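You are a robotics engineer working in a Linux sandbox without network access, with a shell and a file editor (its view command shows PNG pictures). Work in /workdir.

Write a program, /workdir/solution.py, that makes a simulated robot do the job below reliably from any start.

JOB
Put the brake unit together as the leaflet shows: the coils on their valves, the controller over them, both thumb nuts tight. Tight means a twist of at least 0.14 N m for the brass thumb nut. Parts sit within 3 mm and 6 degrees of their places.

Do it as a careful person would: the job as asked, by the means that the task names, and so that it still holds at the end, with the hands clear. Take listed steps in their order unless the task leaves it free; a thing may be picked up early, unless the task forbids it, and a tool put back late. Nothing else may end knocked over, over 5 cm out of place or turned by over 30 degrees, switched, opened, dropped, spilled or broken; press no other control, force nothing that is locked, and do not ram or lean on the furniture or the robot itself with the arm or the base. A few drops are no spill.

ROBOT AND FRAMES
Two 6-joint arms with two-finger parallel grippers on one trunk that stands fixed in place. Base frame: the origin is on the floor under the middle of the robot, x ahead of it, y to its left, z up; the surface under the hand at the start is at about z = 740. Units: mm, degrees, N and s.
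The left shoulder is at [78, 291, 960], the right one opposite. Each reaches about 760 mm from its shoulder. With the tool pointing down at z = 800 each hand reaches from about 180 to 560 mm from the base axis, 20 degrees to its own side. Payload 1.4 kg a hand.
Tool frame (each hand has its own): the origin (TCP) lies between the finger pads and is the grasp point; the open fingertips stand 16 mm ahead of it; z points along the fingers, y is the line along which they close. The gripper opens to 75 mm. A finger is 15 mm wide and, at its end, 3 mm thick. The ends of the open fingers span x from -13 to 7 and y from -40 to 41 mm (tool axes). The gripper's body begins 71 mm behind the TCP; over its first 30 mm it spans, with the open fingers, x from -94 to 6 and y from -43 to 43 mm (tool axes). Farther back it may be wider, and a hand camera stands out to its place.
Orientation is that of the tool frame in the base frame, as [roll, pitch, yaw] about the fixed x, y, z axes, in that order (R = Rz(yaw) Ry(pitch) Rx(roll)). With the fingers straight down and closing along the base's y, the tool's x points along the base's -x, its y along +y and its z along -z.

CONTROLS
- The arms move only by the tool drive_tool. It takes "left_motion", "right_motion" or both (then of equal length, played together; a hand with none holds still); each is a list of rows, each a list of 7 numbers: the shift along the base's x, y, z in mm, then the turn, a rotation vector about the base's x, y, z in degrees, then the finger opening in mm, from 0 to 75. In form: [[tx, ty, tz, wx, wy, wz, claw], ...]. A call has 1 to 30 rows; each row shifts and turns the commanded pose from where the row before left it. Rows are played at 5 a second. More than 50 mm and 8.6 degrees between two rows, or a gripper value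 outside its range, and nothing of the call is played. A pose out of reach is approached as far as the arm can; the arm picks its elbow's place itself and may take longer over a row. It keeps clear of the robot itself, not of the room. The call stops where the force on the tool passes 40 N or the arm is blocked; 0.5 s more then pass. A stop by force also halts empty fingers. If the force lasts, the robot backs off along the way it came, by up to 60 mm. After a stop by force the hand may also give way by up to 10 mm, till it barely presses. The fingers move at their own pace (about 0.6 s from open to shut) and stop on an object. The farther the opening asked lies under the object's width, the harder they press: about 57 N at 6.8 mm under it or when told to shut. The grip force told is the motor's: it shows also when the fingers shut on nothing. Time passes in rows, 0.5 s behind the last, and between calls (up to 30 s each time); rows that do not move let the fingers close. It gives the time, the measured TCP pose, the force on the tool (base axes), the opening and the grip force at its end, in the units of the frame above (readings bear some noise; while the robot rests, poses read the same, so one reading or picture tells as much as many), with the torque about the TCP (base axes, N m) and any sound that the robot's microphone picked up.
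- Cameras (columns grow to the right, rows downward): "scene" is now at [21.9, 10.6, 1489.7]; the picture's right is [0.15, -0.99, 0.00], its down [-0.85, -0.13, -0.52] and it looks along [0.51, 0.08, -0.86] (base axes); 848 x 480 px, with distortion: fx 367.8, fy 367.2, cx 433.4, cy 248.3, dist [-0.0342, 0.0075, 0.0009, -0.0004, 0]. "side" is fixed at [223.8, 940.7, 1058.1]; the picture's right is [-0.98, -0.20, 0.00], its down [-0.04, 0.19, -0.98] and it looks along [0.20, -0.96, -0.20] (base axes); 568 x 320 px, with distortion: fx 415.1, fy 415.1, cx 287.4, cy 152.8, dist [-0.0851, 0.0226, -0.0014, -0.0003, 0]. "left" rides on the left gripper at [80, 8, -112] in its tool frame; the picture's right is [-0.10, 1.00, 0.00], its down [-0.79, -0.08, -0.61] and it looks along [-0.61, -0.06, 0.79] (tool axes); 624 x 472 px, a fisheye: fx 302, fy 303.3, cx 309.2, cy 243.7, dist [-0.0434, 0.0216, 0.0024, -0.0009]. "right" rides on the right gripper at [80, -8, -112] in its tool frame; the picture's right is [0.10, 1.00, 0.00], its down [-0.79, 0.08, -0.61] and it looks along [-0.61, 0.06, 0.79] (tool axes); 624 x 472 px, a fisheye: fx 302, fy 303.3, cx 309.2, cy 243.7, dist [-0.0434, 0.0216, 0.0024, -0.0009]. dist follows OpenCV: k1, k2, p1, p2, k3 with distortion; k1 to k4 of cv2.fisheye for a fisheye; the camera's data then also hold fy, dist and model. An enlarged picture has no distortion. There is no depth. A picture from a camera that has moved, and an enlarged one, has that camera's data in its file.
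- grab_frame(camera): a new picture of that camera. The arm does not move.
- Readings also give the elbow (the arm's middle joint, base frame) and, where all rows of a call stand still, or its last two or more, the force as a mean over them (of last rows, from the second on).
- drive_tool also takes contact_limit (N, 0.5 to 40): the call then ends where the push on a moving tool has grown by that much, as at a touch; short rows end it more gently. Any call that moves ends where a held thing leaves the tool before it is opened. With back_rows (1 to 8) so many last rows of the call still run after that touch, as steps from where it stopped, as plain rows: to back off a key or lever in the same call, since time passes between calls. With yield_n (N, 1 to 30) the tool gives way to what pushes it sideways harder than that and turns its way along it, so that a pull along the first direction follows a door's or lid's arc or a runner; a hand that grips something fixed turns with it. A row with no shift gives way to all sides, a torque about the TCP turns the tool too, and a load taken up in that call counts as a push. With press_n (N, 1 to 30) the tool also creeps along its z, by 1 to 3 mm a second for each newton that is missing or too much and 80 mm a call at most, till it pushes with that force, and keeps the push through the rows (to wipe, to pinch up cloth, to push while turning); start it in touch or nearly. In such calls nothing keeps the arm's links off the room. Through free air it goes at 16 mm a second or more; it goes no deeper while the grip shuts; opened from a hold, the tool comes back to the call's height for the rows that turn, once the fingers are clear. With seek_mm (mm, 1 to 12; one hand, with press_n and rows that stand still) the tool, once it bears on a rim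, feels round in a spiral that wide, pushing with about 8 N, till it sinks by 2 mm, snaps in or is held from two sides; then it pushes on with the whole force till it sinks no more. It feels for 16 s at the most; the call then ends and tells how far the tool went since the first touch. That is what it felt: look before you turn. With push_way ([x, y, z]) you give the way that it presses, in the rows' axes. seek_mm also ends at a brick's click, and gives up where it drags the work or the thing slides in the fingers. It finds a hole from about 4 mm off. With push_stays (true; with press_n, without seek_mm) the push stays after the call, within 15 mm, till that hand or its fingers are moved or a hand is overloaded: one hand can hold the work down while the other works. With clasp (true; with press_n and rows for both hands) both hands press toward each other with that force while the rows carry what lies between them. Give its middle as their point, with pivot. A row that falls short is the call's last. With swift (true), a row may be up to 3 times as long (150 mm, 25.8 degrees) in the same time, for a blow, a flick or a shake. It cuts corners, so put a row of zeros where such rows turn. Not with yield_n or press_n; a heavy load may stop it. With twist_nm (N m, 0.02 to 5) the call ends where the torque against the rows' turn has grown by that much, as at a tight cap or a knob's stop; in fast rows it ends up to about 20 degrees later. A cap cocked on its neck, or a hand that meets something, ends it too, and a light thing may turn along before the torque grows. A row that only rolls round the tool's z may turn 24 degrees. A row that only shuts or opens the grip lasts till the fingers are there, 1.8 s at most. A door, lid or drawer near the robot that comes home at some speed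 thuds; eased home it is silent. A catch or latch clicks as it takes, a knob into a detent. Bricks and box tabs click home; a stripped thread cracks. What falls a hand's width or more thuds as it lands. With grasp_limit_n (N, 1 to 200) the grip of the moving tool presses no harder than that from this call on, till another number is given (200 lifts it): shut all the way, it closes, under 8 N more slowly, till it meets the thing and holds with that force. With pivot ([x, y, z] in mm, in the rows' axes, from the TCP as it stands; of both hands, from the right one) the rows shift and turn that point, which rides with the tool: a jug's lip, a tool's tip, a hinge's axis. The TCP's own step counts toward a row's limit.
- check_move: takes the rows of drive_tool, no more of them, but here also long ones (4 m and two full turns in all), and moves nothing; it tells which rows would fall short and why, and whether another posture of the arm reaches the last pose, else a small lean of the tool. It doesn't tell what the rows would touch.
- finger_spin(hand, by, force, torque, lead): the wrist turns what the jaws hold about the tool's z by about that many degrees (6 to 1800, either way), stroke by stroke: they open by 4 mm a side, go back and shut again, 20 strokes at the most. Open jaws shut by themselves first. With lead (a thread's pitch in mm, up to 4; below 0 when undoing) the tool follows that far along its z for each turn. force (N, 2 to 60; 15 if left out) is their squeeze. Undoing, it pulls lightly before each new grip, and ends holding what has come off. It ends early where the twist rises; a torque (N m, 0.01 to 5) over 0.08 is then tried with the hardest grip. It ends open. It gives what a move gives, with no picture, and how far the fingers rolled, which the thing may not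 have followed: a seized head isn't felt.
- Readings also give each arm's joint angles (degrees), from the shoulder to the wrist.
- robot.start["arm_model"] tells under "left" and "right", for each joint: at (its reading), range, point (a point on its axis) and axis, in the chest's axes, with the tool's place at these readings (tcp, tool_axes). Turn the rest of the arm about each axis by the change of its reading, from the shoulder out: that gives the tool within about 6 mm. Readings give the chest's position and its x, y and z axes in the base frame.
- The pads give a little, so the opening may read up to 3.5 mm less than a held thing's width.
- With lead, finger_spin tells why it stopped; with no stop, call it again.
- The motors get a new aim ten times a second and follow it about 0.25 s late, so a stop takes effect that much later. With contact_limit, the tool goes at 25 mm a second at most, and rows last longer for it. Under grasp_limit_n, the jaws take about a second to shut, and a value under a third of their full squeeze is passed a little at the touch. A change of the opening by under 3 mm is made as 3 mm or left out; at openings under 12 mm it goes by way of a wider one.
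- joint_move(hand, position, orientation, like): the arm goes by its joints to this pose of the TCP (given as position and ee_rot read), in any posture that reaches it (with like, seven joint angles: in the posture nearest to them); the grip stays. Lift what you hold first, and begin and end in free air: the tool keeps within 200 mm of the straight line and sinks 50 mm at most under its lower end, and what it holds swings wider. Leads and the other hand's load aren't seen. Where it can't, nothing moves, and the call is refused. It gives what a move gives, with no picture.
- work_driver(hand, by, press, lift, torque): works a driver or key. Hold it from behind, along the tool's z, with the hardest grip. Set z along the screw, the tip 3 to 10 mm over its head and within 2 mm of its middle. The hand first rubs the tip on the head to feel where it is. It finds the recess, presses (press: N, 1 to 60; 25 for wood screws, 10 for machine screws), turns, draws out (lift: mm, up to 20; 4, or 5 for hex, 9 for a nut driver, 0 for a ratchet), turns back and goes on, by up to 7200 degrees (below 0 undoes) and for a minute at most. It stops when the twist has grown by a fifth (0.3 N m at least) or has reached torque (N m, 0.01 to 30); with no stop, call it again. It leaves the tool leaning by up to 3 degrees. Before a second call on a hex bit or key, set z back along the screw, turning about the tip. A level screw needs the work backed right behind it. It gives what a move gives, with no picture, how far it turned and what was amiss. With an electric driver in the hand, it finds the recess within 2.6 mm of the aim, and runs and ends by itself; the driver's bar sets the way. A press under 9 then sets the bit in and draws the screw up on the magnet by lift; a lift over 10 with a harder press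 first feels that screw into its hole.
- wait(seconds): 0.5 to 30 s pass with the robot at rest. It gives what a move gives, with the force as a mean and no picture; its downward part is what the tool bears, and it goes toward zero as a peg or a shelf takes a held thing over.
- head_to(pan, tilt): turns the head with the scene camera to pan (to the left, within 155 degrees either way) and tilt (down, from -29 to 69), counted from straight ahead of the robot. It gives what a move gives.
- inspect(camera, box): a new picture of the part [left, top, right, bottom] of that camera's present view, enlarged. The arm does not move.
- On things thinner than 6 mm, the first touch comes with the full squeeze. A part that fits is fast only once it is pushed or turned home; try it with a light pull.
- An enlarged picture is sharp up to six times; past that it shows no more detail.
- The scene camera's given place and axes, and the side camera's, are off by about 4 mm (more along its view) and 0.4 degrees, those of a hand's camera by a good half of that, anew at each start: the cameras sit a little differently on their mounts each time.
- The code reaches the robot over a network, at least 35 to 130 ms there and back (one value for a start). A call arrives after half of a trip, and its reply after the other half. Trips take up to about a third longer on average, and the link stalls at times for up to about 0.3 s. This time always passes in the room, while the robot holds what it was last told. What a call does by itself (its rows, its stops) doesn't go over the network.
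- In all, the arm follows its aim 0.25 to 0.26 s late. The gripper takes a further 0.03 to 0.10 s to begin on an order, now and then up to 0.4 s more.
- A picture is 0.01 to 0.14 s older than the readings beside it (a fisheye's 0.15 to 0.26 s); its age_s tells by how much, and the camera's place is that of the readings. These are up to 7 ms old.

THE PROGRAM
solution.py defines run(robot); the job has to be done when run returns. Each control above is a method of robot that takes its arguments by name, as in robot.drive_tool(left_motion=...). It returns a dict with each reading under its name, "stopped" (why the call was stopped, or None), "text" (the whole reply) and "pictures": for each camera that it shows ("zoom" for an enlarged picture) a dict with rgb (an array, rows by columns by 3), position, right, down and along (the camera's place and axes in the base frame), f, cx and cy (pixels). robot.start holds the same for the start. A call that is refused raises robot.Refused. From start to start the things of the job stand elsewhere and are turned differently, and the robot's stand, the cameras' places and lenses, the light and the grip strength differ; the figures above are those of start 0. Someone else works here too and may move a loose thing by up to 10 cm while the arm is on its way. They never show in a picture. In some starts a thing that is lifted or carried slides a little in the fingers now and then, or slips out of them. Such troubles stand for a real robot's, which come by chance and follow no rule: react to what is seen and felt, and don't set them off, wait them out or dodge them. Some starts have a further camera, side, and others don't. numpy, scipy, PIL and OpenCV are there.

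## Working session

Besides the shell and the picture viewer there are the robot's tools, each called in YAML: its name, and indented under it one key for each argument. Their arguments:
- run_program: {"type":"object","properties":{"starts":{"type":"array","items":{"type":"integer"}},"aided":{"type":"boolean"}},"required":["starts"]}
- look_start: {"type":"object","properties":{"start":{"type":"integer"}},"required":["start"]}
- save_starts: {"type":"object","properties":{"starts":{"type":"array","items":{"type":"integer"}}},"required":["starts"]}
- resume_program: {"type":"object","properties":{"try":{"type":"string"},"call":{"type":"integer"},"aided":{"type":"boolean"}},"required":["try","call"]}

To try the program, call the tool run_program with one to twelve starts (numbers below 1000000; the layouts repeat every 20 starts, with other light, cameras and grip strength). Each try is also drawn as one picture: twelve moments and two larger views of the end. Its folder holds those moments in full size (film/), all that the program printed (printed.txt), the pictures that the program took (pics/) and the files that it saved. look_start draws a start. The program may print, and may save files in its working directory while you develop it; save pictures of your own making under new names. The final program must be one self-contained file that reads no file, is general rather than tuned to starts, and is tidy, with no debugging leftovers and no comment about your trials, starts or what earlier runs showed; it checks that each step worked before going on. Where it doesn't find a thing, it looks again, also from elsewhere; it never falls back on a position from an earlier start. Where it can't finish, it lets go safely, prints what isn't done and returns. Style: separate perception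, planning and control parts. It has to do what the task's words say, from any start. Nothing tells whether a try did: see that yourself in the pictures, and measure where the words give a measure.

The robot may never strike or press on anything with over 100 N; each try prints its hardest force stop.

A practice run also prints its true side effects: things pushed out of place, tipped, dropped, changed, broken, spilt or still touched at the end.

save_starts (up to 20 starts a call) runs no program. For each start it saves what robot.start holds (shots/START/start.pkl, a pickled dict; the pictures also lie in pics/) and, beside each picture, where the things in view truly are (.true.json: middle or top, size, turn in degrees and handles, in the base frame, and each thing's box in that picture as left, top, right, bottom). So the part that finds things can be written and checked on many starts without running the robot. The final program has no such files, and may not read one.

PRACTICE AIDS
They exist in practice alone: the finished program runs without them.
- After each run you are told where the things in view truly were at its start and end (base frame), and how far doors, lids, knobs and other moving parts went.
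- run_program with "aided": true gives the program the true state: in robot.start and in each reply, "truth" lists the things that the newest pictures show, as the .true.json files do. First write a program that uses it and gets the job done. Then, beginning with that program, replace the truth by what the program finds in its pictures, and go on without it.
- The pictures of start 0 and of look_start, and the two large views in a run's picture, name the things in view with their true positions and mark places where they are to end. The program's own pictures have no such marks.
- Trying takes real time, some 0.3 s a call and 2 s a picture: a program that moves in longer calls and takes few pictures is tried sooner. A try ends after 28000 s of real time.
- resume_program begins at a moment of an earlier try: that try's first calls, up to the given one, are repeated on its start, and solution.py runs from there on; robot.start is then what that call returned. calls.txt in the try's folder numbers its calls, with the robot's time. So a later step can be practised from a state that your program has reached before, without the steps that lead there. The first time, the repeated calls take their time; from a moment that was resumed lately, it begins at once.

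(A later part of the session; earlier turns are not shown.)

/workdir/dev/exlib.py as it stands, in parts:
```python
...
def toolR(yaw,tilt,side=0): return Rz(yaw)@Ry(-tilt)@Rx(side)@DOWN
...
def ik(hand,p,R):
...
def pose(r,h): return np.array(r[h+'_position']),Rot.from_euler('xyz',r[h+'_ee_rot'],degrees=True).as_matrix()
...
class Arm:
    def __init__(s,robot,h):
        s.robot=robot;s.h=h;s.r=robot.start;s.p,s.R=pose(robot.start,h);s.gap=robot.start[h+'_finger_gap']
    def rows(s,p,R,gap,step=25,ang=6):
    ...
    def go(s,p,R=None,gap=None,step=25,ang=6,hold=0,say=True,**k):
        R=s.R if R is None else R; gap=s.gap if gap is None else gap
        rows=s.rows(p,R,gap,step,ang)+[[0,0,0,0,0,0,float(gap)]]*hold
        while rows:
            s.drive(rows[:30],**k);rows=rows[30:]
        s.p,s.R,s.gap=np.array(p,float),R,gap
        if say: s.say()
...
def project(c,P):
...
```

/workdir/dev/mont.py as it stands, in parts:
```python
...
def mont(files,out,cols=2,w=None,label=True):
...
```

run_program:
  starts: [26,30,21,35,22,37,32,34]
  aided: true

```text
start 26: the program ran to its end; ended at 81 s after 71 calls; force stops 0; side effects: none; picture: runs/005_start26/film.png
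truly, at the start (base frame, mm): yellow valve coil middle [648.0, 16.0, 751.0], turned -126.0 degrees; yellow valve coil middle [383.0, 98.0, 754.0], turned -158.0 degrees; yellow valve coil middle [541.0, 226.0, 751.0], turned 143.0 degrees; blue valve coil middle [381.0, 15.0, 754.0], turned -141.0 degrees; blue valve coil middle [638.0, 87.0, 750.0], turned 90.0 degrees; blue valve coil middle [438.0, 157.0, 759.0], turned -7.0 degrees; brake controller middle [576.0, -302.0, 772.0], turned -114.0 degrees; brass thumb nut middle [447.0, -418.0, 747.0], turned 33.0 degrees; brass thumb nut middle [387.0, -229.0, 749.0], turned -63.0 degrees; brake valve block middle [522.0, -90.0, 791.0], turned -90.0 degrees; short blue kit board middle [505.0, -90.0, 748.0], turned -90.0 degrees; return label middle [500.0, 660.0, 815.0], turned -90.0 degrees; label feeder middle [526.0, 660.0, 777.0], turned -90.0 degrees
truly, at the end (base frame, mm): yellow valve coil middle [648.0, 16.0, 751.0], turned -126.0 degrees; yellow valve coil middle [383.0, 98.0, 754.0], turned -158.0 degrees; yellow valve coil middle [541.0, 226.0, 751.0], turned 143.0 degrees; blue valve coil middle [381.0, 15.0, 754.0], turned -141.0 degrees; blue valve coil middle [638.0, 87.0, 750.0], turned 90.0 degrees; blue valve coil middle [438.0, 157.0, 759.0], turned -7.0 degrees; brake controller middle [576.0, -302.0, 772.0], turned -114.0 degrees; brass thumb nut middle [447.0, -418.0, 747.0], turned 33.0 degrees; brass thumb nut middle [387.0, -229.0, 749.0], turned -63.0 degrees; brake valve block middle [522.0, -90.0, 791.0], turned -90.0 degrees; short blue kit board middle [505.0, -90.0, 748.0], turned -90.0 degrees; brake unit leaflet middle [797.0, -125.0, 873.0], turned -96.0 degrees; return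 label middle [500.0, 660.0, 815.0], turned -90.0 degrees; label feeder middle [526.0, 660.0, 777.0], turned -90.0 degrees

start 30: the program ran to its end; ended at 84 s after 71 calls; force stops 0; side effects: none; picture: runs/005_start30/film.png
truly, at the start (base frame, mm): yellow valve coil middle [612.0, 124.0, 759.0], turned -141.0 degrees; yellow valve coil middle [496.0, 100.0, 759.0], turned 14.0 degrees; yellow valve coil middle [550.0, 323.0, 751.0], turned 9.0 degrees; blue valve coil middle [278.0, 58.0, 751.0], turned 112.0 degrees; blue valve coil middle [572.0, 198.0, 759.0], turned -78.0 degrees; blue valve coil middle [403.0, 203.0, 759.0], turned -96.0 degrees; brake controller middle [546.0, -149.0, 772.0], turned -117.0 degrees; brass thumb nut middle [386.0, -169.0, 749.0], turned -126.0 degrees; brass thumb nut middle [388.0, -263.0, 751.0], turned 113.0 degrees; brake valve block middle [522.0, 10.0, 791.0], turned -90.0 degrees; short blue kit board middle [505.0, 10.0, 748.0], turned -90.0 degrees
truly, at the end (base frame, mm): yellow valve coil middle [612.0, 124.0, 759.0], turned -141.0 degrees; yellow valve coil middle [496.0, 100.0, 759.0], turned 14.0 degrees; yellow valve coil middle [550.0, 323.0, 751.0], turned 9.0 degrees; blue valve coil middle [278.0, 58.0, 751.0], turned 112.0 degrees; blue valve coil middle [572.0, 198.0, 759.0], turned -78.0 degrees; blue valve coil middle [403.0, 203.0, 759.0], turned -96.0 degrees; brake controller middle [546.0, -149.0, 772.0], turned -117.0 degrees; brass thumb nut middle [386.0, -169.0, 749.0], turned -126.0 degrees; brass thumb nut middle [388.0, -263.0, 751.0], turned 113.0 degrees; brake valve block middle [522.0, 10.0, 791.0], turned -90.0 degrees; short blue kit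 board middle [505.0, 10.0, 748.0], turned -90.0 degrees; brake unit leaflet middle [769.0, 17.0, 873.0], turned -83.0 degrees; return label middle [500.0, 760.0, 815.0], turned -90.0 degrees

start 21: the program ran to its end; ended at 76 s after 71 calls; force stops 0; side effects: none; picture: runs/005_start21/film.png
truly, at the start (base frame, mm): yellow valve coil middle [582.0, 207.0, 759.0], turned 6.0 degrees; yellow valve coil middle [552.0, 434.0, 751.0], turned 84.0 degrees; yellow valve coil middle [478.0, 426.0, 751.0], turned -98.0 degrees; blue valve coil middle [396.0, 261.0, 759.0], turned -96.0 degrees; blue valve coil middle [677.0, 320.0, 751.0], turned 118.0 degrees; blue valve coil middle [407.0, 370.0, 759.0], turned -87.0 degrees; brake controller middle [619.0, -66.0, 772.0], turned 79.0 degrees; brass thumb nut middle [478.0, -60.0, 755.0], turned -115.0 degrees; brass thumb nut middle [404.0, -164.0, 755.0], turned 95.0 degrees; brake valve block middle [522.0, 110.0, 791.0], turned -90.0 degrees; short blue kit board middle [505.0, 110.0, 748.0], turned -90.0 degrees; blue t-shirt middle [658.0, -392.0, 784.0], its own corners (two of the hem, then the upper outer ends) [[650.0, -298.0, 743.0], [677.0, -402.0, 742.0], [529.0, -311.0, 752.0], [717.0, -323.0, 741.0]], the middle of its top edge [626.0, -502.0, 744.0], 12% lying open
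truly, at the end (base frame, mm): yellow valve coil middle [582.0, 207.0, 759.0], turned 6.0 degrees; yellow valve coil middle [552.0, 434.0, 751.0], turned 84.0 degrees; yellow valve coil middle [478.0, 426.0, 751.0], turned -98.0 degrees; blue valve coil middle [396.0, 261.0, 759.0], turned -96.0 degrees; blue valve coil middle [677.0, 320.0, 751.0], turned 118.0 degrees; blue valve coil middle [407.0, 370.0, 759.0], turned -87.0 degrees; brake controller middle [619.0, -66.0, 772.0], turned 79.0 degrees; brass thumb nut middle [478.0, -60.0, 755.0], turned -115.0 degrees; brass thumb nut middle [404.0, -164.0, 755.0], turned 95.0 degrees; brake valve block middle [522.0, 110.0, 791.0], turned -90.0 degrees; short blue kit board middle [505.0, 110.0, 748.0], turned -90.0 degrees; brake unit leaflet middle [792.0, 61.0, 873.0], turned -89.0 degrees

start 35: the program ran to its end; ended at 74 s after 71 calls; force stops 0; side effects: none; picture: runs/005_start35/film.png
truly, at the start (base frame, mm): yellow valve coil middle [653.0, 117.0, 751.0], turned 101.0 degrees; yellow valve coil middle [451.0, 203.0, 759.0], turned -122.0 degrees; yellow valve coil middle [418.0, 312.0, 759.0], turned -55.0 degrees; blue valve coil middle [550.0, 411.0, 750.0], turned 6.0 degrees; blue valve coil middle [595.0, 267.0, 759.0], turned 15.0 degrees; blue valve coil middle [381.0, 177.0, 754.0], turned -20.0 degrees; brake controller middle [588.0, -113.0, 772.0], turned -113.0 degrees; brass thumb nut middle [427.0, -87.0, 755.0], turned 113.0 degrees; brass thumb nut middle [302.0, -45.0, 747.0], turned 144.0 degrees; brake valve block middle [522.0, 110.0, 791.0], turned -90.0 degrees; short blue kit board middle [505.0, 110.0, 748.0], turned -90.0 degrees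; blue t-shirt middle [658.0, -391.0, 784.0], its own corners (two of the hem, then the upper outer ends) [[650.0, -298.0, 743.0], [677.0, -402.0, 742.0], [529.0, -311.0, 752.0], [717.0, -323.0, 741.0]], the middle of its top edge [626.0, -502.0, 744.0], 12% lying open
truly, at the end (base frame, mm): yellow valve coil middle [653.0, 117.0, 751.0], turned 101.0 degrees; yellow valve coil middle [451.0, 203.0, 759.0], turned -122.0 degrees; yellow valve coil middle [418.0, 312.0, 759.0], turned -55.0 degrees; blue valve coil middle [550.0, 411.0, 750.0], turned 6.0 degrees; blue valve coil middle [595.0, 267.0, 759.0], turned 15.0 degrees; blue valve coil middle [381.0, 177.0, 754.0], turned -20.0 degrees; brake controller middle [588.0, -113.0, 772.0], turned -113.0 degrees; brass thumb nut middle [427.0, -87.0, 755.0], turned 113.0 degrees; brass thumb nut middle [302.0, -45.0, 747.0], turned 144.0 degrees; brake valve block middle [522.0, 110.0, 791.0], turned -90.0 degrees; short blue kit board middle [505.0, 110.0, 748.0], turned -90.0 degrees; brake unit leaflet middle [810.0, 9.0, 873.0], turned -87.0 degrees

start 22: the program crashed; ended at 0 s after 1 calls; force stops 0; side effects: none; picture: runs/005_start22/film.png
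truly, at the start (base frame, mm): yellow valve coil middle [613.0, 276.0, 759.0], turned 81.0 degrees; yellow valve coil middle [459.0, 451.0, 751.0], turned 150.0 degrees; yellow valve coil middle [514.0, 414.0, 751.0], turned 18.0 degrees; blue valve coil middle [471.0, 211.0, 759.0], turned 6.0 degrees; blue valve coil middle [581.0, 230.0, 759.0], turned -116.0 degrees; blue valve coil middle [372.0, 354.0, 750.0], turned 81.0 degrees; brake controller middle [592.0, -51.0, 772.0], turned -58.0 degrees; brass thumb nut middle [440.0, -258.0, 747.0], turned -31.0 degrees; brass thumb nut middle [330.0, -139.0, 747.0], turned 167.0 degrees; brake valve block middle [522.0, 110.0, 791.0], turned -90.0 degrees; short blue kit board middle [505.0, 110.0, 748.0], turned -90.0 degrees
truly, at the end (base frame, mm): yellow valve coil middle [613.0, 276.0, 759.0], turned 81.0 degrees; yellow valve coil middle [459.0, 451.0, 751.0], turned 150.0 degrees; yellow valve coil middle [514.0, 414.0, 751.0], turned 18.0 degrees; blue valve coil middle [471.0, 211.0, 759.0], turned 6.0 degrees; blue valve coil middle [581.0, 230.0, 759.0], turned -116.0 degrees; blue valve coil middle [372.0, 354.0, 750.0], turned 81.0 degrees; brake controller middle [592.0, -51.0, 772.0], turned -58.0 degrees; brass thumb nut middle [440.0, -258.0, 747.0], turned -31.0 degrees; brass thumb nut middle [330.0, -139.0, 747.0], turned 167.0 degrees; brake valve block middle [522.0, 110.0, 791.0], turned -90.0 degrees; short blue kit board middle [505.0, 110.0, 748.0], turned -90.0 degrees
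Traceback (most recent call last):
  File "solution.py", line 62, in run
    L.go([250,460,980],DOWN,say=False);R.go([250,-400,980],DOWN,say=False)
    ~~~~^^^^^^^^^^^^^^^^^^^^^^^^^^^^^^
  File "solution.py", line 38, in go
    s.drive(rows[:30],**k);rows=rows[30:]
    ~~~~~~~^^^^^^^^^^^^^^^
  File "solution.py", line 33, in drive
    s.r=s.robot.drive_tool(**{s.h+'_motion':rows},**k); return s.r
        ~~~~~~~~~~~~~~~~~~^^^^^^^^^^^^^^^^^^^^^^^^^^^^
Refused: 75.2 is not a number from 0 to 75

start 37: the program crashed; ended at 0 s after 1 calls; force stops 0; side effects: none; picture: runs/005_start37/film.png
truly, at the start (base frame, mm): yellow valve coil middle [658.0, -81.0, 751.0], turned -105.0 degrees; yellow valve coil middle [382.0, 113.0, 751.0], turned -88.0 degrees; yellow valve coil middle [380.0, 15.0, 751.0], turned 117.0 degrees; blue valve coil middle [548.0, 266.0, 751.0], turned -129.0 degrees; blue valve coil middle [659.0, 128.0, 751.0], turned -12.0 degrees; blue valve coil middle [417.0, 290.0, 751.0], turned 85.0 degrees; brake controller middle [521.0, -195.0, 772.0], turned 76.0 degrees; brass thumb nut middle [441.0, -328.0, 751.0], turned 7.0 degrees; brass thumb nut middle [336.0, -254.0, 747.0], turned 146.0 degrees; brake valve block middle [522.0, -40.0, 791.0], turned -90.0 degrees; short blue kit board middle [505.0, -40.0, 748.0], turned -90.0 degrees
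truly, at the end (base frame, mm): yellow valve coil middle [658.0, -81.0, 751.0], turned -105.0 degrees; yellow valve coil middle [382.0, 113.0, 751.0], turned -88.0 degrees; yellow valve coil middle [380.0, 15.0, 751.0], turned 117.0 degrees; blue valve coil middle [548.0, 266.0, 751.0], turned -129.0 degrees; blue valve coil middle [659.0, 128.0, 751.0], turned -12.0 degrees; blue valve coil middle [417.0, 290.0, 751.0], turned 85.0 degrees; brake controller middle [521.0, -195.0, 772.0], turned 76.0 degrees; brass thumb nut middle [441.0, -328.0, 751.0], turned 7.0 degrees; brass thumb nut middle [336.0, -254.0, 747.0], turned 146.0 degrees; brake valve block middle [522.0, -40.0, 791.0], turned -90.0 degrees; short blue kit board middle [505.0, -40.0, 748.0], turned -90.0 degrees
Traceback (most recent call last):
  File "solution.py", line 62, in run
    L.go([250,460,980],DOWN,say=False);R.go([250,-400,980],DOWN,say=False)
    ~~~~^^^^^^^^^^^^^^^^^^^^^^^^^^^^^^
  File "solution.py", line 38, in go
    s.drive(rows[:30],**k);rows=rows[30:]
    ~~~~~~~^^^^^^^^^^^^^^^
  File "solution.py", line 33, in drive
    s.r=s.robot.drive_tool(**{s.h+'_motion':rows},**k); return s.r
        ~~~~~~~~~~~~~~~~~~^^^^^^^^^^^^^^^^^^^^^^^^^^^^
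Refused: 75.1 is not a number from 0 to 75

start 32: the program ran to its end; ended at 79 s after 71 calls; force stops 0; side effects: none; picture: runs/005_start32/film.png
truly, at the start (base frame, mm): yellow valve coil middle [663.0, 277.0, 759.0], turned 106.0 degrees; yellow valve coil middle [447.0, 183.0, 759.0], turned -14.0 degrees; yellow valve coil middle [461.0, 302.0, 759.0], turned 108.0 degrees; blue valve coil middle [552.0, 332.0, 759.0], turned 174.0 degrees; blue valve coil middle [550.0, 224.0, 759.0], turned -66.0 degrees; blue valve coil middle [476.0, 246.0, 759.0], turned 33.0 degrees; brake controller middle [616.0, -153.0, 772.0], turned -155.0 degrees; brass thumb nut middle [303.0, -144.0, 747.0], turned -109.0 degrees; brass thumb nut middle [508.0, -181.0, 755.0], turned 86.0 degrees; brake valve block middle [572.0, 60.0, 791.0], turned -90.0 degrees; short blue kit board middle [555.0, 60.0, 748.0], turned -90.0 degrees
truly, at the end (base frame, mm): yellow valve coil middle [663.0, 277.0, 759.0], turned 106.0 degrees; yellow valve coil middle [447.0, 183.0, 759.0], turned -14.0 degrees; yellow valve coil middle [461.0, 302.0, 759.0], turned 108.0 degrees; blue valve coil middle [552.0, 332.0, 759.0], turned 174.0 degrees; blue valve coil middle [550.0, 224.0, 759.0], turned -66.0 degrees; blue valve coil middle [476.0, 246.0, 759.0], turned 33.0 degrees; brake controller middle [616.0, -153.0, 772.0], turned -155.0 degrees; brass thumb nut middle [303.0, -144.0, 747.0], turned -109.0 degrees; brass thumb nut middle [508.0, -181.0, 755.0], turned 86.0 degrees; brake valve block middle [572.0, 60.0, 791.0], turned -90.0 degrees; short blue kit board middle [555.0, 60.0, 748.0], turned -90.0 degrees; brake unit leaflet middle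 [814.0, -6.0, 873.0], turned -87.0 degrees

start 34: the program crashed; ended at 0 s after 1 calls; force stops 0; side effects: none; picture: runs/005_start34/film.png
truly, at the start (base frame, mm): yellow valve coil middle [604.0, 267.0, 759.0], turned -62.0 degrees; yellow valve coil middle [529.0, 411.0, 750.0], turned 6.0 degrees; yellow valve coil middle [466.0, 220.0, 759.0], turned 119.0 degrees; blue valve coil middle [396.0, 306.0, 759.0], turned 61.0 degrees; blue valve coil middle [518.0, 232.0, 759.0], turned 69.0 degrees; blue valve coil middle [470.0, 406.0, 750.0], turned -4.0 degrees; brake controller middle [556.0, -85.0, 772.0], turned -49.0 degrees; brass thumb nut middle [400.0, -125.0, 755.0], turned 88.0 degrees; brass thumb nut middle [382.0, -230.0, 747.0], turned -134.0 degrees; brake valve block middle [522.0, 110.0, 791.0], turned -90.0 degrees; short blue kit board middle [505.0, 110.0, 748.0], turned -90.0 degrees
truly, at the end (base frame, mm): yellow valve coil middle [604.0, 267.0, 759.0], turned -62.0 degrees; yellow valve coil middle [529.0, 411.0, 750.0], turned 6.0 degrees; yellow valve coil middle [466.0, 220.0, 759.0], turned 119.0 degrees; blue valve coil middle [396.0, 306.0, 759.0], turned 61.0 degrees; blue valve coil middle [518.0, 232.0, 759.0], turned 69.0 degrees; blue valve coil middle [470.0, 406.0, 750.0], turned -4.0 degrees; brake controller middle [556.0, -85.0, 772.0], turned -49.0 degrees; brass thumb nut middle [400.0, -125.0, 755.0], turned 88.0 degrees; brass thumb nut middle [382.0, -230.0, 747.0], turned -134.0 degrees; brake valve block middle [522.0, 110.0, 791.0], turned -90.0 degrees; short blue kit board middle [505.0, 110.0, 748.0], turned -90.0 degrees
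Traceback (most recent call last):
  File "solution.py", line 62, in run
    L.go([250,460,980],DOWN,say=False);R.go([250,-400,980],DOWN,say=False)
    ~~~~^^^^^^^^^^^^^^^^^^^^^^^^^^^^^^
  File "solution.py", line 38, in go
    s.drive(rows[:30],**k);rows=rows[30:]
    ~~~~~~~^^^^^^^^^^^^^^^
  File "solution.py", line 33, in drive
    s.r=s.robot.drive_tool(**{s.h+'_motion':rows},**k); return s.r
        ~~~~~~~~~~~~~~~~~~^^^^^^^^^^^^^^^^^^^^^^^^^^^^
Refused: 75.1 is not a number from 0 to 75
```

```bash
cd /workdir; sed -i "s/s.gap=robot.start\[h+'_finger_gap'\]/s.gap=min(75,robot.start[h+'_finger_gap'])/" dev/exlib.py; cat dev/exlib.py dev/ex2.py > solution.py
ls runs/005_start26
```

```text
calls.txt
data.pkl
film
film.png
pics
printed.txt
solution.py
```

run_program:
  starts: [22,37,34]
  aided: true

```text
start 22: the program ran to its end; ended at 80 s after 71 calls; force stops 0; side effects: none; picture: runs/006_start22/film.png
truly, at the start (base frame, mm): yellow valve coil middle [613.0, 276.0, 759.0], turned 81.0 degrees; yellow valve coil middle [459.0, 451.0, 751.0], turned 150.0 degrees; yellow valve coil middle [514.0, 414.0, 751.0], turned 18.0 degrees; blue valve coil middle [471.0, 211.0, 759.0], turned 6.0 degrees; blue valve coil middle [581.0, 230.0, 759.0], turned -116.0 degrees; blue valve coil middle [372.0, 354.0, 750.0], turned 81.0 degrees; brake controller middle [592.0, -51.0, 772.0], turned -58.0 degrees; brass thumb nut middle [440.0, -258.0, 747.0], turned -31.0 degrees; brass thumb nut middle [330.0, -139.0, 747.0], turned 167.0 degrees; brake valve block middle [522.0, 110.0, 791.0], turned -90.0 degrees; short blue kit board middle [505.0, 110.0, 748.0], turned -90.0 degrees
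truly, at the end (base frame, mm): yellow valve coil middle [613.0, 276.0, 759.0], turned 81.0 degrees; yellow valve coil middle [459.0, 451.0, 751.0], turned 150.0 degrees; yellow valve coil middle [514.0, 414.0, 751.0], turned 18.0 degrees; blue valve coil middle [471.0, 211.0, 759.0], turned 6.0 degrees; blue valve coil middle [581.0, 230.0, 759.0], turned -116.0 degrees; blue valve coil middle [372.0, 354.0, 750.0], turned 81.0 degrees; brake controller middle [592.0, -51.0, 772.0], turned -58.0 degrees; brass thumb nut middle [440.0, -258.0, 747.0], turned -31.0 degrees; brass thumb nut middle [330.0, -139.0, 747.0], turned 167.0 degrees; brake valve block middle [522.0, 110.0, 791.0], turned -90.0 degrees; short blue kit board middle [505.0, 110.0, 748.0], turned -90.0 degrees; brake unit leaflet middle [804.0, 81.0, 873.0], turned -95.0 degrees

start 37: the program ran to its end; ended at 82 s after 71 calls; force stops 0; side effects: none; picture: runs/006_start37/film.png
truly, at the start (base frame, mm): yellow valve coil middle [658.0, -81.0, 751.0], turned -105.0 degrees; yellow valve coil middle [382.0, 113.0, 751.0], turned -88.0 degrees; yellow valve coil middle [380.0, 15.0, 751.0], turned 117.0 degrees; blue valve coil middle [548.0, 266.0, 751.0], turned -129.0 degrees; blue valve coil middle [659.0, 128.0, 751.0], turned -12.0 degrees; blue valve coil middle [417.0, 290.0, 751.0], turned 85.0 degrees; brake controller middle [521.0, -195.0, 772.0], turned 76.0 degrees; brass thumb nut middle [441.0, -328.0, 751.0], turned 7.0 degrees; brass thumb nut middle [336.0, -254.0, 747.0], turned 146.0 degrees; brake valve block middle [522.0, -40.0, 791.0], turned -90.0 degrees; short blue kit board middle [505.0, -40.0, 748.0], turned -90.0 degrees
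truly, at the end (base frame, mm): yellow valve coil middle [658.0, -81.0, 751.0], turned -105.0 degrees; yellow valve coil middle [382.0, 113.0, 751.0], turned -88.0 degrees; yellow valve coil middle [380.0, 15.0, 751.0], turned 117.0 degrees; blue valve coil middle [548.0, 266.0, 751.0], turned -129.0 degrees; blue valve coil middle [659.0, 128.0, 751.0], turned -12.0 degrees; blue valve coil middle [417.0, 290.0, 751.0], turned 85.0 degrees; brake controller middle [521.0, -195.0, 772.0], turned 76.0 degrees; brass thumb nut middle [441.0, -328.0, 751.0], turned 6.0 degrees; brass thumb nut middle [336.0, -254.0, 747.0], turned 146.0 degrees; brake valve block middle [522.0, -40.0, 791.0], turned -90.0 degrees; short blue kit board middle [505.0, -40.0, 748.0], turned -90.0 degrees; brake unit leaflet middle [803.0, -45.0, 873.0], turned -93.0 degrees; return label middle [500.0, 710.0, 815.0], turned -90.0 degrees; label feeder middle [526.0, 710.0, 777.0], turned -90.0 degrees

start 34: the program ran to its end; ended at 79 s after 71 calls; force stops 0; side effects: none; picture: runs/006_start34/film.png
truly, at the start (base frame, mm): yellow valve coil middle [604.0, 267.0, 759.0], turned -62.0 degrees; yellow valve coil middle [529.0, 411.0, 750.0], turned 6.0 degrees; yellow valve coil middle [466.0, 220.0, 759.0], turned 119.0 degrees; blue valve coil middle [396.0, 306.0, 759.0], turned 61.0 degrees; blue valve coil middle [518.0, 232.0, 759.0], turned 69.0 degrees; blue valve coil middle [470.0, 406.0, 750.0], turned -4.0 degrees; brake controller middle [556.0, -85.0, 772.0], turned -49.0 degrees; brass thumb nut middle [400.0, -125.0, 755.0], turned 88.0 degrees; brass thumb nut middle [382.0, -230.0, 747.0], turned -134.0 degrees; brake valve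 block middle [522.0, 110.0, 791.0], turned -90.0 degrees; short blue kit board middle [505.0, 110.0, 748.0], turned -90.0 degrees
truly, at the end (base frame, mm): yellow valve coil middle [604.0, 267.0, 759.0], turned -62.0 degrees; yellow valve coil middle [529.0, 411.0, 750.0], turned 6.0 degrees; yellow valve coil middle [466.0, 220.0, 759.0], turned 119.0 degrees; blue valve coil middle [396.0, 306.0, 759.0], turned 61.0 degrees; blue valve coil middle [518.0, 232.0, 759.0], turned 69.0 degrees; blue valve coil middle [470.0, 406.0, 750.0], turned -4.0 degrees; brake controller middle [556.0, -85.0, 772.0], turned -49.0 degrees; brass thumb nut middle [400.0, -125.0, 755.0], turned 88.0 degrees; brass thumb nut middle [382.0, -230.0, 747.0], turned -134.0 degrees; brake valve block middle [522.0, 110.0, 791.0], turned -90.0 degrees; short blue kit board middle [505.0, 110.0, 748.0], turned -90.0 degrees; brake unit leaflet middle [799.0, 45.0, 873.0], turned -87.0 degrees
```

```bash
cd /workdir; cat > dev/data.py <<'E'
import pickle,glob,cv2,numpy as np
def load(path):
    d=pickle.load(open(path,'rb'))
    for m in d['meta']: m['pic']['rgb']=cv2.imdecode(m['pic']['rgb'],1)
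    return d
def sets(): return {int(p.split('start')[1].split('/')[0]):load(p) for p in sorted(glob.glob('runs/00[56]_start*/data.pkl'))}
E
python3 - <<'E'
import sys; sys.path.insert(0,'dev')
from data import *; from mont import mont
S=sets()
ims=[]
for s,d in S.items():
    ims+=[m['pic']['rgb'][:,:,::-1] for m in d['meta'] if m['cam']!='scene' and m['tag']!='block']
    ims+=[m['pic']['rgb'][:,:,::-1] for m in d['meta'] if m['tag']=='block'][::2]
mont(ims,'view/a.png',12,160)
mont([[m['pic']['rgb'][:,:,::-1] for m in d['meta'] if m['tag']=='all'][0] for d in S.values()],'view/b.png',3,640)
print([m['pic']['f'] for m in d['meta']])
E
```

```text
[331.6, 645.7, 1247.6, 1254.3, 1455.0, 1463.6, 1007.0, 1350.8, 1353.4, 1322.6, 1210.3, 1330.2, 599.7, 539.2, 565.9, 624.3, 1315.1, 1312.7, 595.6, 561.8, 563.4]
```

View /workdir/view/a.png

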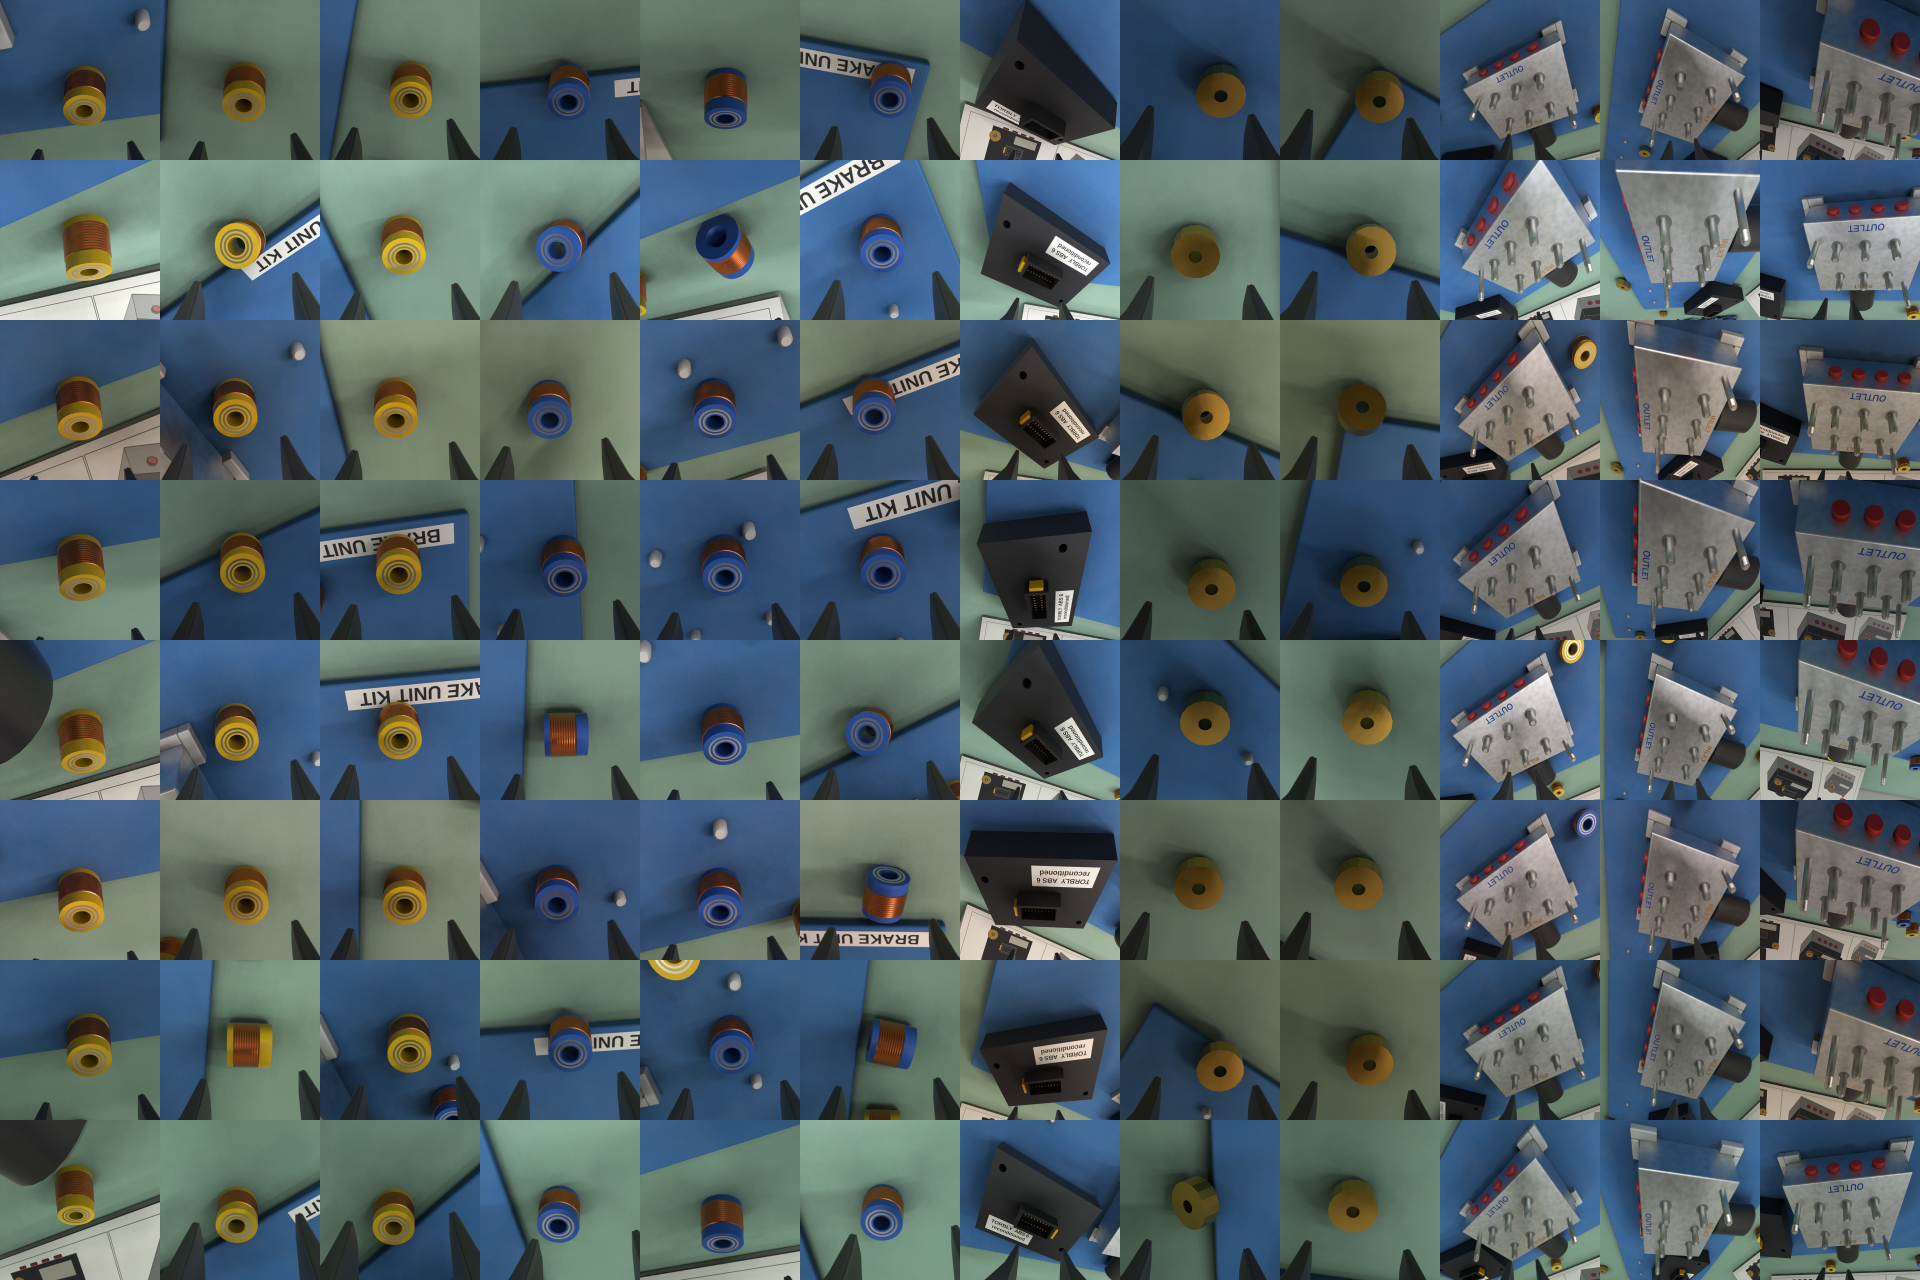

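View /workdir/view/b.png

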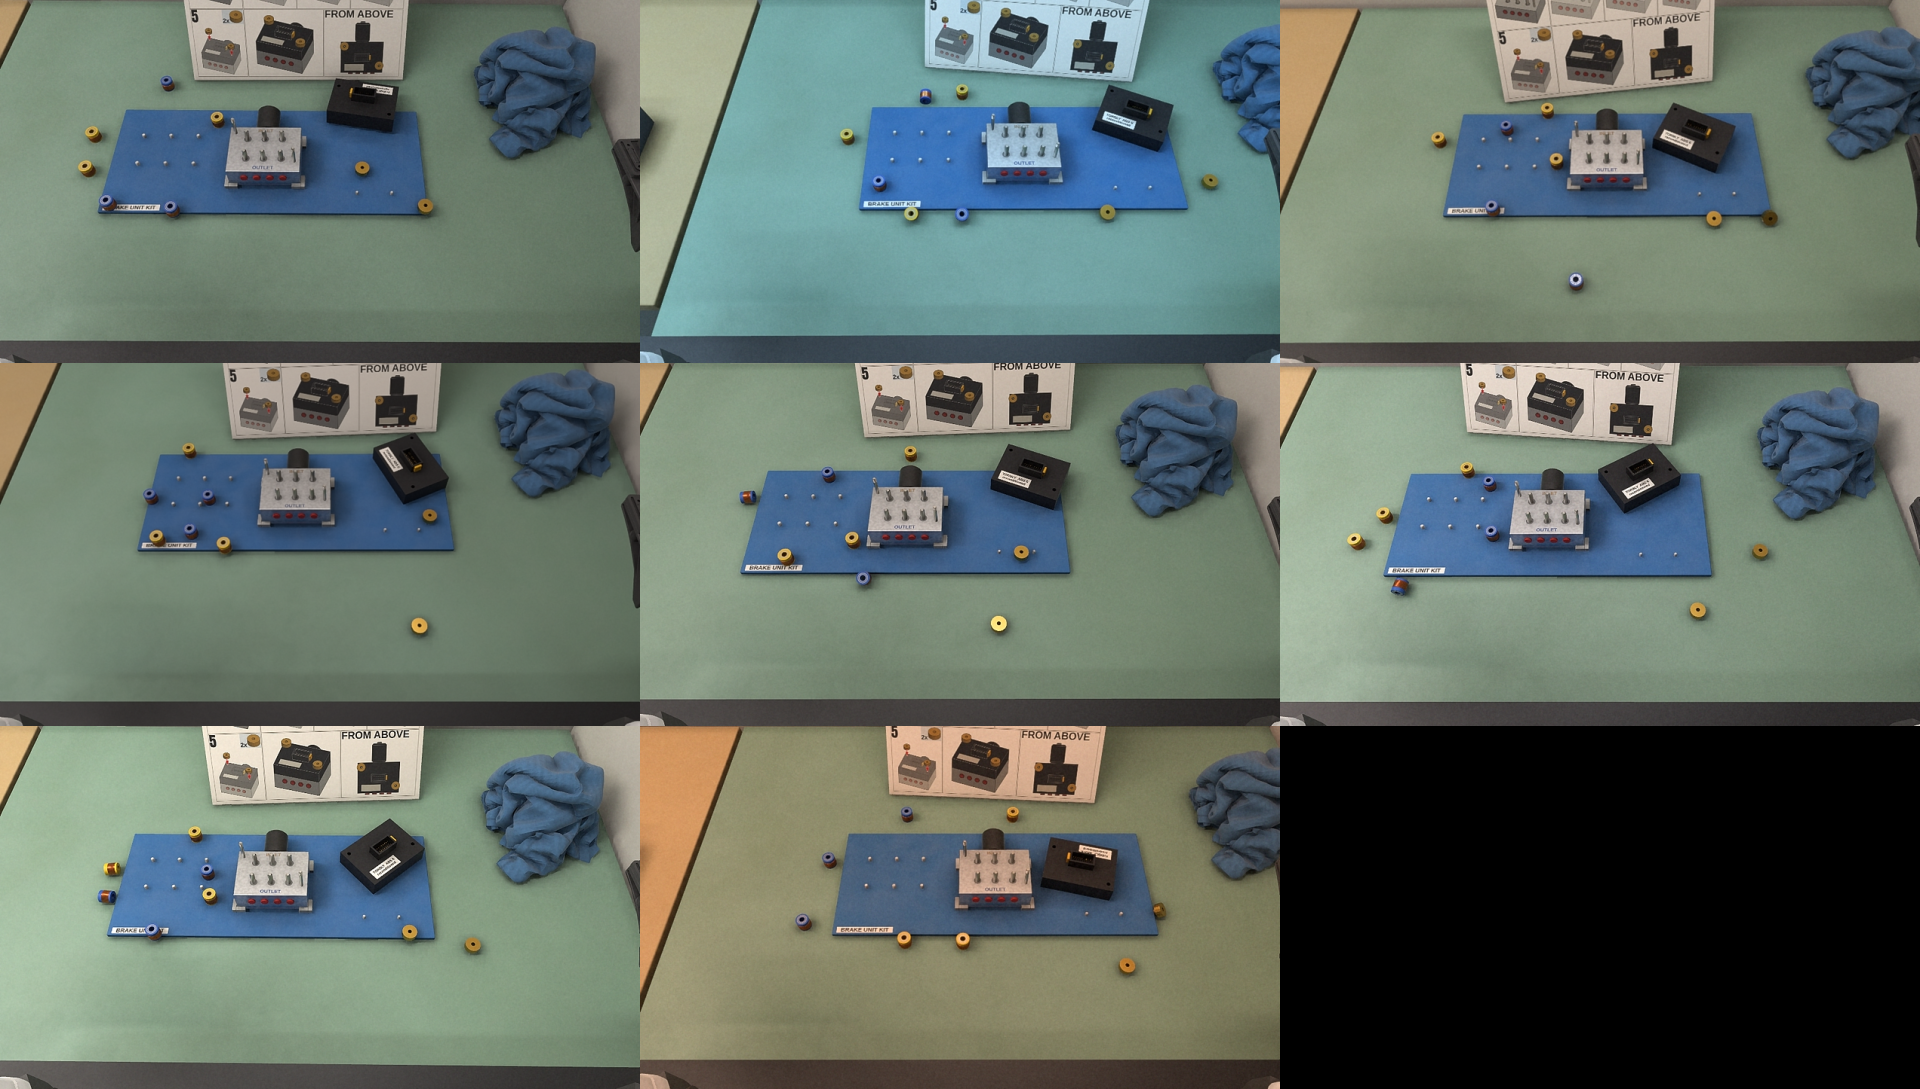

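```bash
cd /workdir
cat > dev/ex3.py <<'E'
def run(robot):
    L=Arm(robot,'left');R=Arm(robot,'right')
    sd=robot.start['pictures']['side']
    def snap(P,h):
        u=project(sd,P)[0];robot.inspect(camera='side',box=[int(u[0]-h*1.77),int(u[1]-h),int(u[0]+h*1.77),int(u[1]+h)])
    p=np.array([330,520,1000.])
    v=p-sd['position'];az=np.degrees(np.arctan2(v[1],v[0]));print(az,v)
    L.go(p,toolR(az+90,0),gap=30,hold=3);print(pose(L.r,'left'))
    snap(p+[0,0,110],100);snap(p+[0,0,20],30)
    L.go(p,toolR(az+170,0),gap=30,hold=3);print(pose(L.r,'left'))
    snap(p+[0,0,110],100);snap(p+[0,0,20],30)
    pickle.dump(L.r['left_position'],open('x.pkl','wb'))
    for x in (300,280,260,240,220):
      for t in (0,15):
        rows=R.rows([x,-180,750],toolR(0,t),30,step=1000,ang=1000)
        print(x,t,robot.check_move(right_motion=rows)['text'])
    for p,t in (([590,-300,800],0),([575,-300,800],0),([545,-300,800],0),([535,-300,800],0),([525,-300,800],0),([600,-300,800],20),([615,-300,800],20)):
        rows=R.rows(p,toolR(0,t),30,step=1000,ang=1000)
        print(p,t,ik('right',np.array(p),toolR(0,t)),robot.check_move(right_motion=rows)['text'])
    print(robot.check_move(right_motion=rows))
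E
cat dev/exlib.py dev/ex3.py > solution.py
```

```text
(no output)
```

run_program:
  starts: [7]
  aided: true

```text
start 7: the program crashed; ended at 2 s after 2 calls; force stops 0; side effects: none; picture: runs/007_start7/film.png
truly, at the start (base frame, mm): yellow valve coil middle [571.0, 201.0, 759.0], turned -164.0 degrees; yellow valve coil middle [549.0, 339.0, 751.0], turned 54.0 degrees; yellow valve coil middle [446.0, 318.0, 750.0], turned -179.0 degrees; blue valve coil middle [326.0, 76.0, 751.0], turned 145.0 degrees; blue valve coil middle [663.0, -53.0, 751.0], turned 152.0 degrees; blue valve coil middle [511.0, 237.0, 759.0], turned -90.0 degrees; brake controller middle [507.0, -170.0, 772.0], turned 149.0 degrees; brass thumb nut middle [269.0, -180.0, 747.0], turned -148.0 degrees; brass thumb nut middle [386.0, -152.0, 749.0], turned -8.0 degrees; return label middle [500.0, 760.0, 815.0], turned -90.0 degrees; blue t-shirt middle [658.0, -492.0, 784.0], its own corners (two of the hem, then the upper outer ends) [[650.0, -398.0, 743.0], [677.0, -502.0, 742.0], [529.0, -411.0, 752.0], [717.0, -423.0, 741.0]], the middle of its top edge [626.0, -602.0, 744.0], 12% lying open; label feeder middle [526.0, 760.0, 777.0], turned -90.0 degrees
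truly, at the end (base frame, mm): yellow valve coil middle [571.0, 201.0, 759.0], turned -164.0 degrees; yellow valve coil middle [549.0, 339.0, 751.0], turned 54.0 degrees; yellow valve coil middle [446.0, 318.0, 750.0], turned -179.0 degrees; blue valve coil middle [326.0, 76.0, 751.0], turned 145.0 degrees; blue valve coil middle [663.0, -53.0, 751.0], turned 152.0 degrees; blue valve coil middle [511.0, 237.0, 759.0], turned -90.0 degrees; brake controller middle [507.0, -170.0, 772.0], turned 149.0 degrees; brass thumb nut middle [269.0, -180.0, 747.0], turned -148.0 degrees; brass thumb nut middle [386.0, -152.0, 749.0], turned -8.0 degrees; return label middle [500.0, 760.0, 815.0], turned -90.0 degrees; label feeder middle [526.0, 760.0, 777.0], turned -90.0 degrees; blue t-shirt middle [658.0, -492.0, 784.0], its own corners (two of the hem, then the upper outer ends) [[650.0, -398.0, 743.0], [677.0, -502.0, 742.0], [529.0, -411.0, 752.0], [717.0, -423.0, 741.0]], the middle of its top edge [626.0, -602.0, 744.0], 12% lying open
-62.27107139773446 [ 360.6 -686.  -116.6]
 left t 2.2 cmd [ 330.  520. 1000.] err [ 0.   0.4 -1.6] rot [ 0.27 -0.08 -0.43] F [-2.6, -2.6, -2.4] M [0.02, -0.02, 0.0] gap 29.5 0.0 
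(array([330. , 520.4, 998.4]), array([[-0.89, -0.46,  0.  ],
       [-0.46,  0.89,  0.  ],
       [-0.  ,  0.  , -1.  ]]))
Traceback (most recent call last):
  File "solution.py", line 64, in run
    snap(p+[0,0,110],100);snap(p+[0,0,20],30)
    ~~~~^^^^^^^^^^^^^^^^^
  File "solution.py", line 60, in snap
    u=project(sd,P)[0];robot.inspect(camera='side',box=[int(u[0]-h*1.77),int(u[1]-h),int(u[0]+h*1.77),int(u[1]+h)])
                       ~~~~~~~~~~~~~^^^^^^^^^^^^^^^^^^^^^^^^^^^^^^^^^^^^^^^^^^^^^^^^^^^^^^^^^^^^^^^^^^^^^^^^^^^^^^^
Refused: -24 is not a number from 0 to 320
```

```bash
cd /workdir; sed -i 's/int(u\[1\]-h),/max(0,int(u[1]-h)),/; s/1000\.\])/900.])/' dev/ex3.py; cat dev/exlib.py dev/ex3.py > solution.py
```

```text
(no output)
```

run_program:
  starts: [7]
  aided: true

```text
start 7: the program ran to its end; ended at 7 s after 24 calls; force stops 0; side effects: none; picture: runs/008_start7/film.png
truly, at the start (base frame, mm): yellow valve coil middle [571.0, 201.0, 759.0], turned -164.0 degrees; yellow valve coil middle [549.0, 339.0, 751.0], turned 54.0 degrees; yellow valve coil middle [446.0, 318.0, 750.0], turned -179.0 degrees; blue valve coil middle [326.0, 76.0, 751.0], turned 145.0 degrees; blue valve coil middle [663.0, -53.0, 751.0], turned 152.0 degrees; blue valve coil middle [511.0, 237.0, 759.0], turned -90.0 degrees; brake controller middle [507.0, -170.0, 772.0], turned 149.0 degrees; brass thumb nut middle [269.0, -180.0, 747.0], turned -148.0 degrees; brass thumb nut middle [386.0, -152.0, 749.0], turned -8.0 degrees; return label middle [500.0, 760.0, 815.0], turned -90.0 degrees; blue t-shirt middle [658.0, -492.0, 784.0], its own corners (two of the hem, then the upper outer ends) [[650.0, -398.0, 743.0], [677.0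, -502.0, 742.0], [529.0, -411.0, 752.0], [717.0, -423.0, 741.0]], the middle of its top edge [626.0, -602.0, 744.0], 12% lying open; label feeder middle [526.0, 760.0, 777.0], turned -90.0 degrees
truly, at the end (base frame, mm): yellow valve coil middle [571.0, 201.0, 759.0], turned -164.0 degrees; yellow valve coil middle [549.0, 339.0, 751.0], turned 54.0 degrees; yellow valve coil middle [446.0, 318.0, 750.0], turned -179.0 degrees; blue valve coil middle [326.0, 76.0, 751.0], turned 145.0 degrees; blue valve coil middle [663.0, -53.0, 751.0], turned 152.0 degrees; blue valve coil middle [511.0, 237.0, 759.0], turned -90.0 degrees; brake controller middle [507.0, -170.0, 772.0], turned 149.0 degrees; brass thumb nut middle [269.0, -180.0, 747.0], turned -148.0 degrees; brass thumb nut middle [386.0, -152.0, 749.0], turned -8.0 degrees; return label middle [500.0, 760.0, 815.0], turned -90.0 degrees; label feeder middle [526.0, 760.0, 777.0], turned -90.0 degrees; red tape gun middle [439.0, 910.0, 769.0], turned 0.0 degrees; blue t-shirt middle [658.0, -492.0, 784.0], its own corners (two of the hem, then the upper outer ends) [[650.0, -398.0, 743.0], [677.0, -502.0, 742.0], [529.0, -411.0, 752.0], [717.0, -423.0, 741.0]], the middle of its top edge [626.0, -602.0, 744.0], 12% lying open
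row is in reach
[600, -300, 800] 20 {'d': np.float64(485.9), 'q': array([ 0.  , 61.15, 53.23, 45.61,  0.  ,  0.  ])} every row is in reach
[615, -300, 800] 20 {'d': np.float64(500.7), 'q': array([ 0.  , 66.95, 41.93, 51.12,  0.  ,  0.  ])} every row is in reach
{'stopped': None, 'text': 'every row is in reach', 'every row is in reach': '', 'truth': [{'name': 'yellow valve coil', 'centre': [571.0, 201.0, 759.0], 'size': [23.0, 23.0, 22.0], 'yaw': -164.0, 'tilt': 0, 'foot_top_z': [748.0, 770.0]}, {'name': 'yellow valve coil', 'centre': [549.0, 339.0, 751.0], 'size': [23.0, 23.0, 22.0], 'yaw': 54.0, 'tilt': 0, 'foot_top_z': [740.0, 762.0]}, {'name': 'yellow valve coil', 'centre': [446.0, 318.0, 750.0], 'size': [23.0, 23.0, 22.0], 'yaw': -179.0, 'tilt': 90, 'foot_top_z': [736.0, 765.0]}, {'name': 'blue valve coil', 'centre': [326.0, 76.0, 751.0], 'size': [23.0, 23.0, 22.0], 'yaw': 145.0, 'tilt': 0, 'foot_top_z': [740.0, 762.0]}, {'name': 'blue valve coil', 'centre': [663.0, -53.0, 751.0], 'size': [23.0, 23.0, 22.0], 'yaw': 152.0, 'tilt': 0, 'foot_top_z': [740.0, 762.0]}, {'name': 'blue valve coil', 'centre': [511.0, 237.0, 759.0], 'size': [23.0, 23.0, 22.0], 'yaw': -90.0, 'tilt': 0, 'foot_top_z': [748.0, 770.0]}, {'name': 'brake controller', 'centre': [507.0, -170.0, 772.0], 'size': [124.0, 92.0, 49.0], 'yaw': 149.0, 'tilt': 0, 'foot_top_z': [748.0, 797.0]}, {'name': 'brass thumb nut', 'centre': [269.0, -180.0, 747.0], 'size': [26.0, 26.0, 14.0], 'yaw': -148.0, 'tilt': 0, 'foot_top_z': [740.0, 754.0]}, {'name': 'brass thumb nut', 'centre': [386.0, -152.0, 749.0], 'size': [26.0, 26.0, 14.0], 'yaw': -8.0, 'tilt': 15, 'foot_top_z': [738.0, 759.0]}, {'name': 'return label', 'centre': [500.0, 760.0, 815.0], 'size': [76.0, 114.0, 0.0], 'yaw': -90.0, 'tilt': 0, 'foot_top_z': [814.0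, 816.0]}, {'name': 'label feeder', 'centre': [526.0, 760.0, 777.0], 'size': [120.0, 118.0, 75.0], 'yaw': -90.0, 'tilt': 0, 'foot_top_z': [740.0, 815.0]}, {'name': 'red tape gun', 'centre': [439.0, 910.0, 769.0], 'size': [307.0, 125.0, 58.0], 'yaw': 0.0, 'tilt': 0, 'foot_top_z': [740.0, 798.0], 'handles': [[345.0, 893.0, 769.0]]}, {'name': 'blue t-shirt', 'centre': [658.0, -492.0, 784.0], 'corners': [[510.0, -427.0, 747.0], [557.0, -577.0, 742.0], [733.0, -555.0, 801.0], [729.0, -402.0, 743.0]], 'top_z': 884.0, 'own_corners': [[650.0, -398.0, 743.0], [677.0, -502.0, 742.0], [529.0, -411.0, 752.0], [717.0, -423.0, 741.0]], 'lies_open': 0.12, 'neck': [626.0, -602.0, 744.0]}], 'pictures': {}}
```

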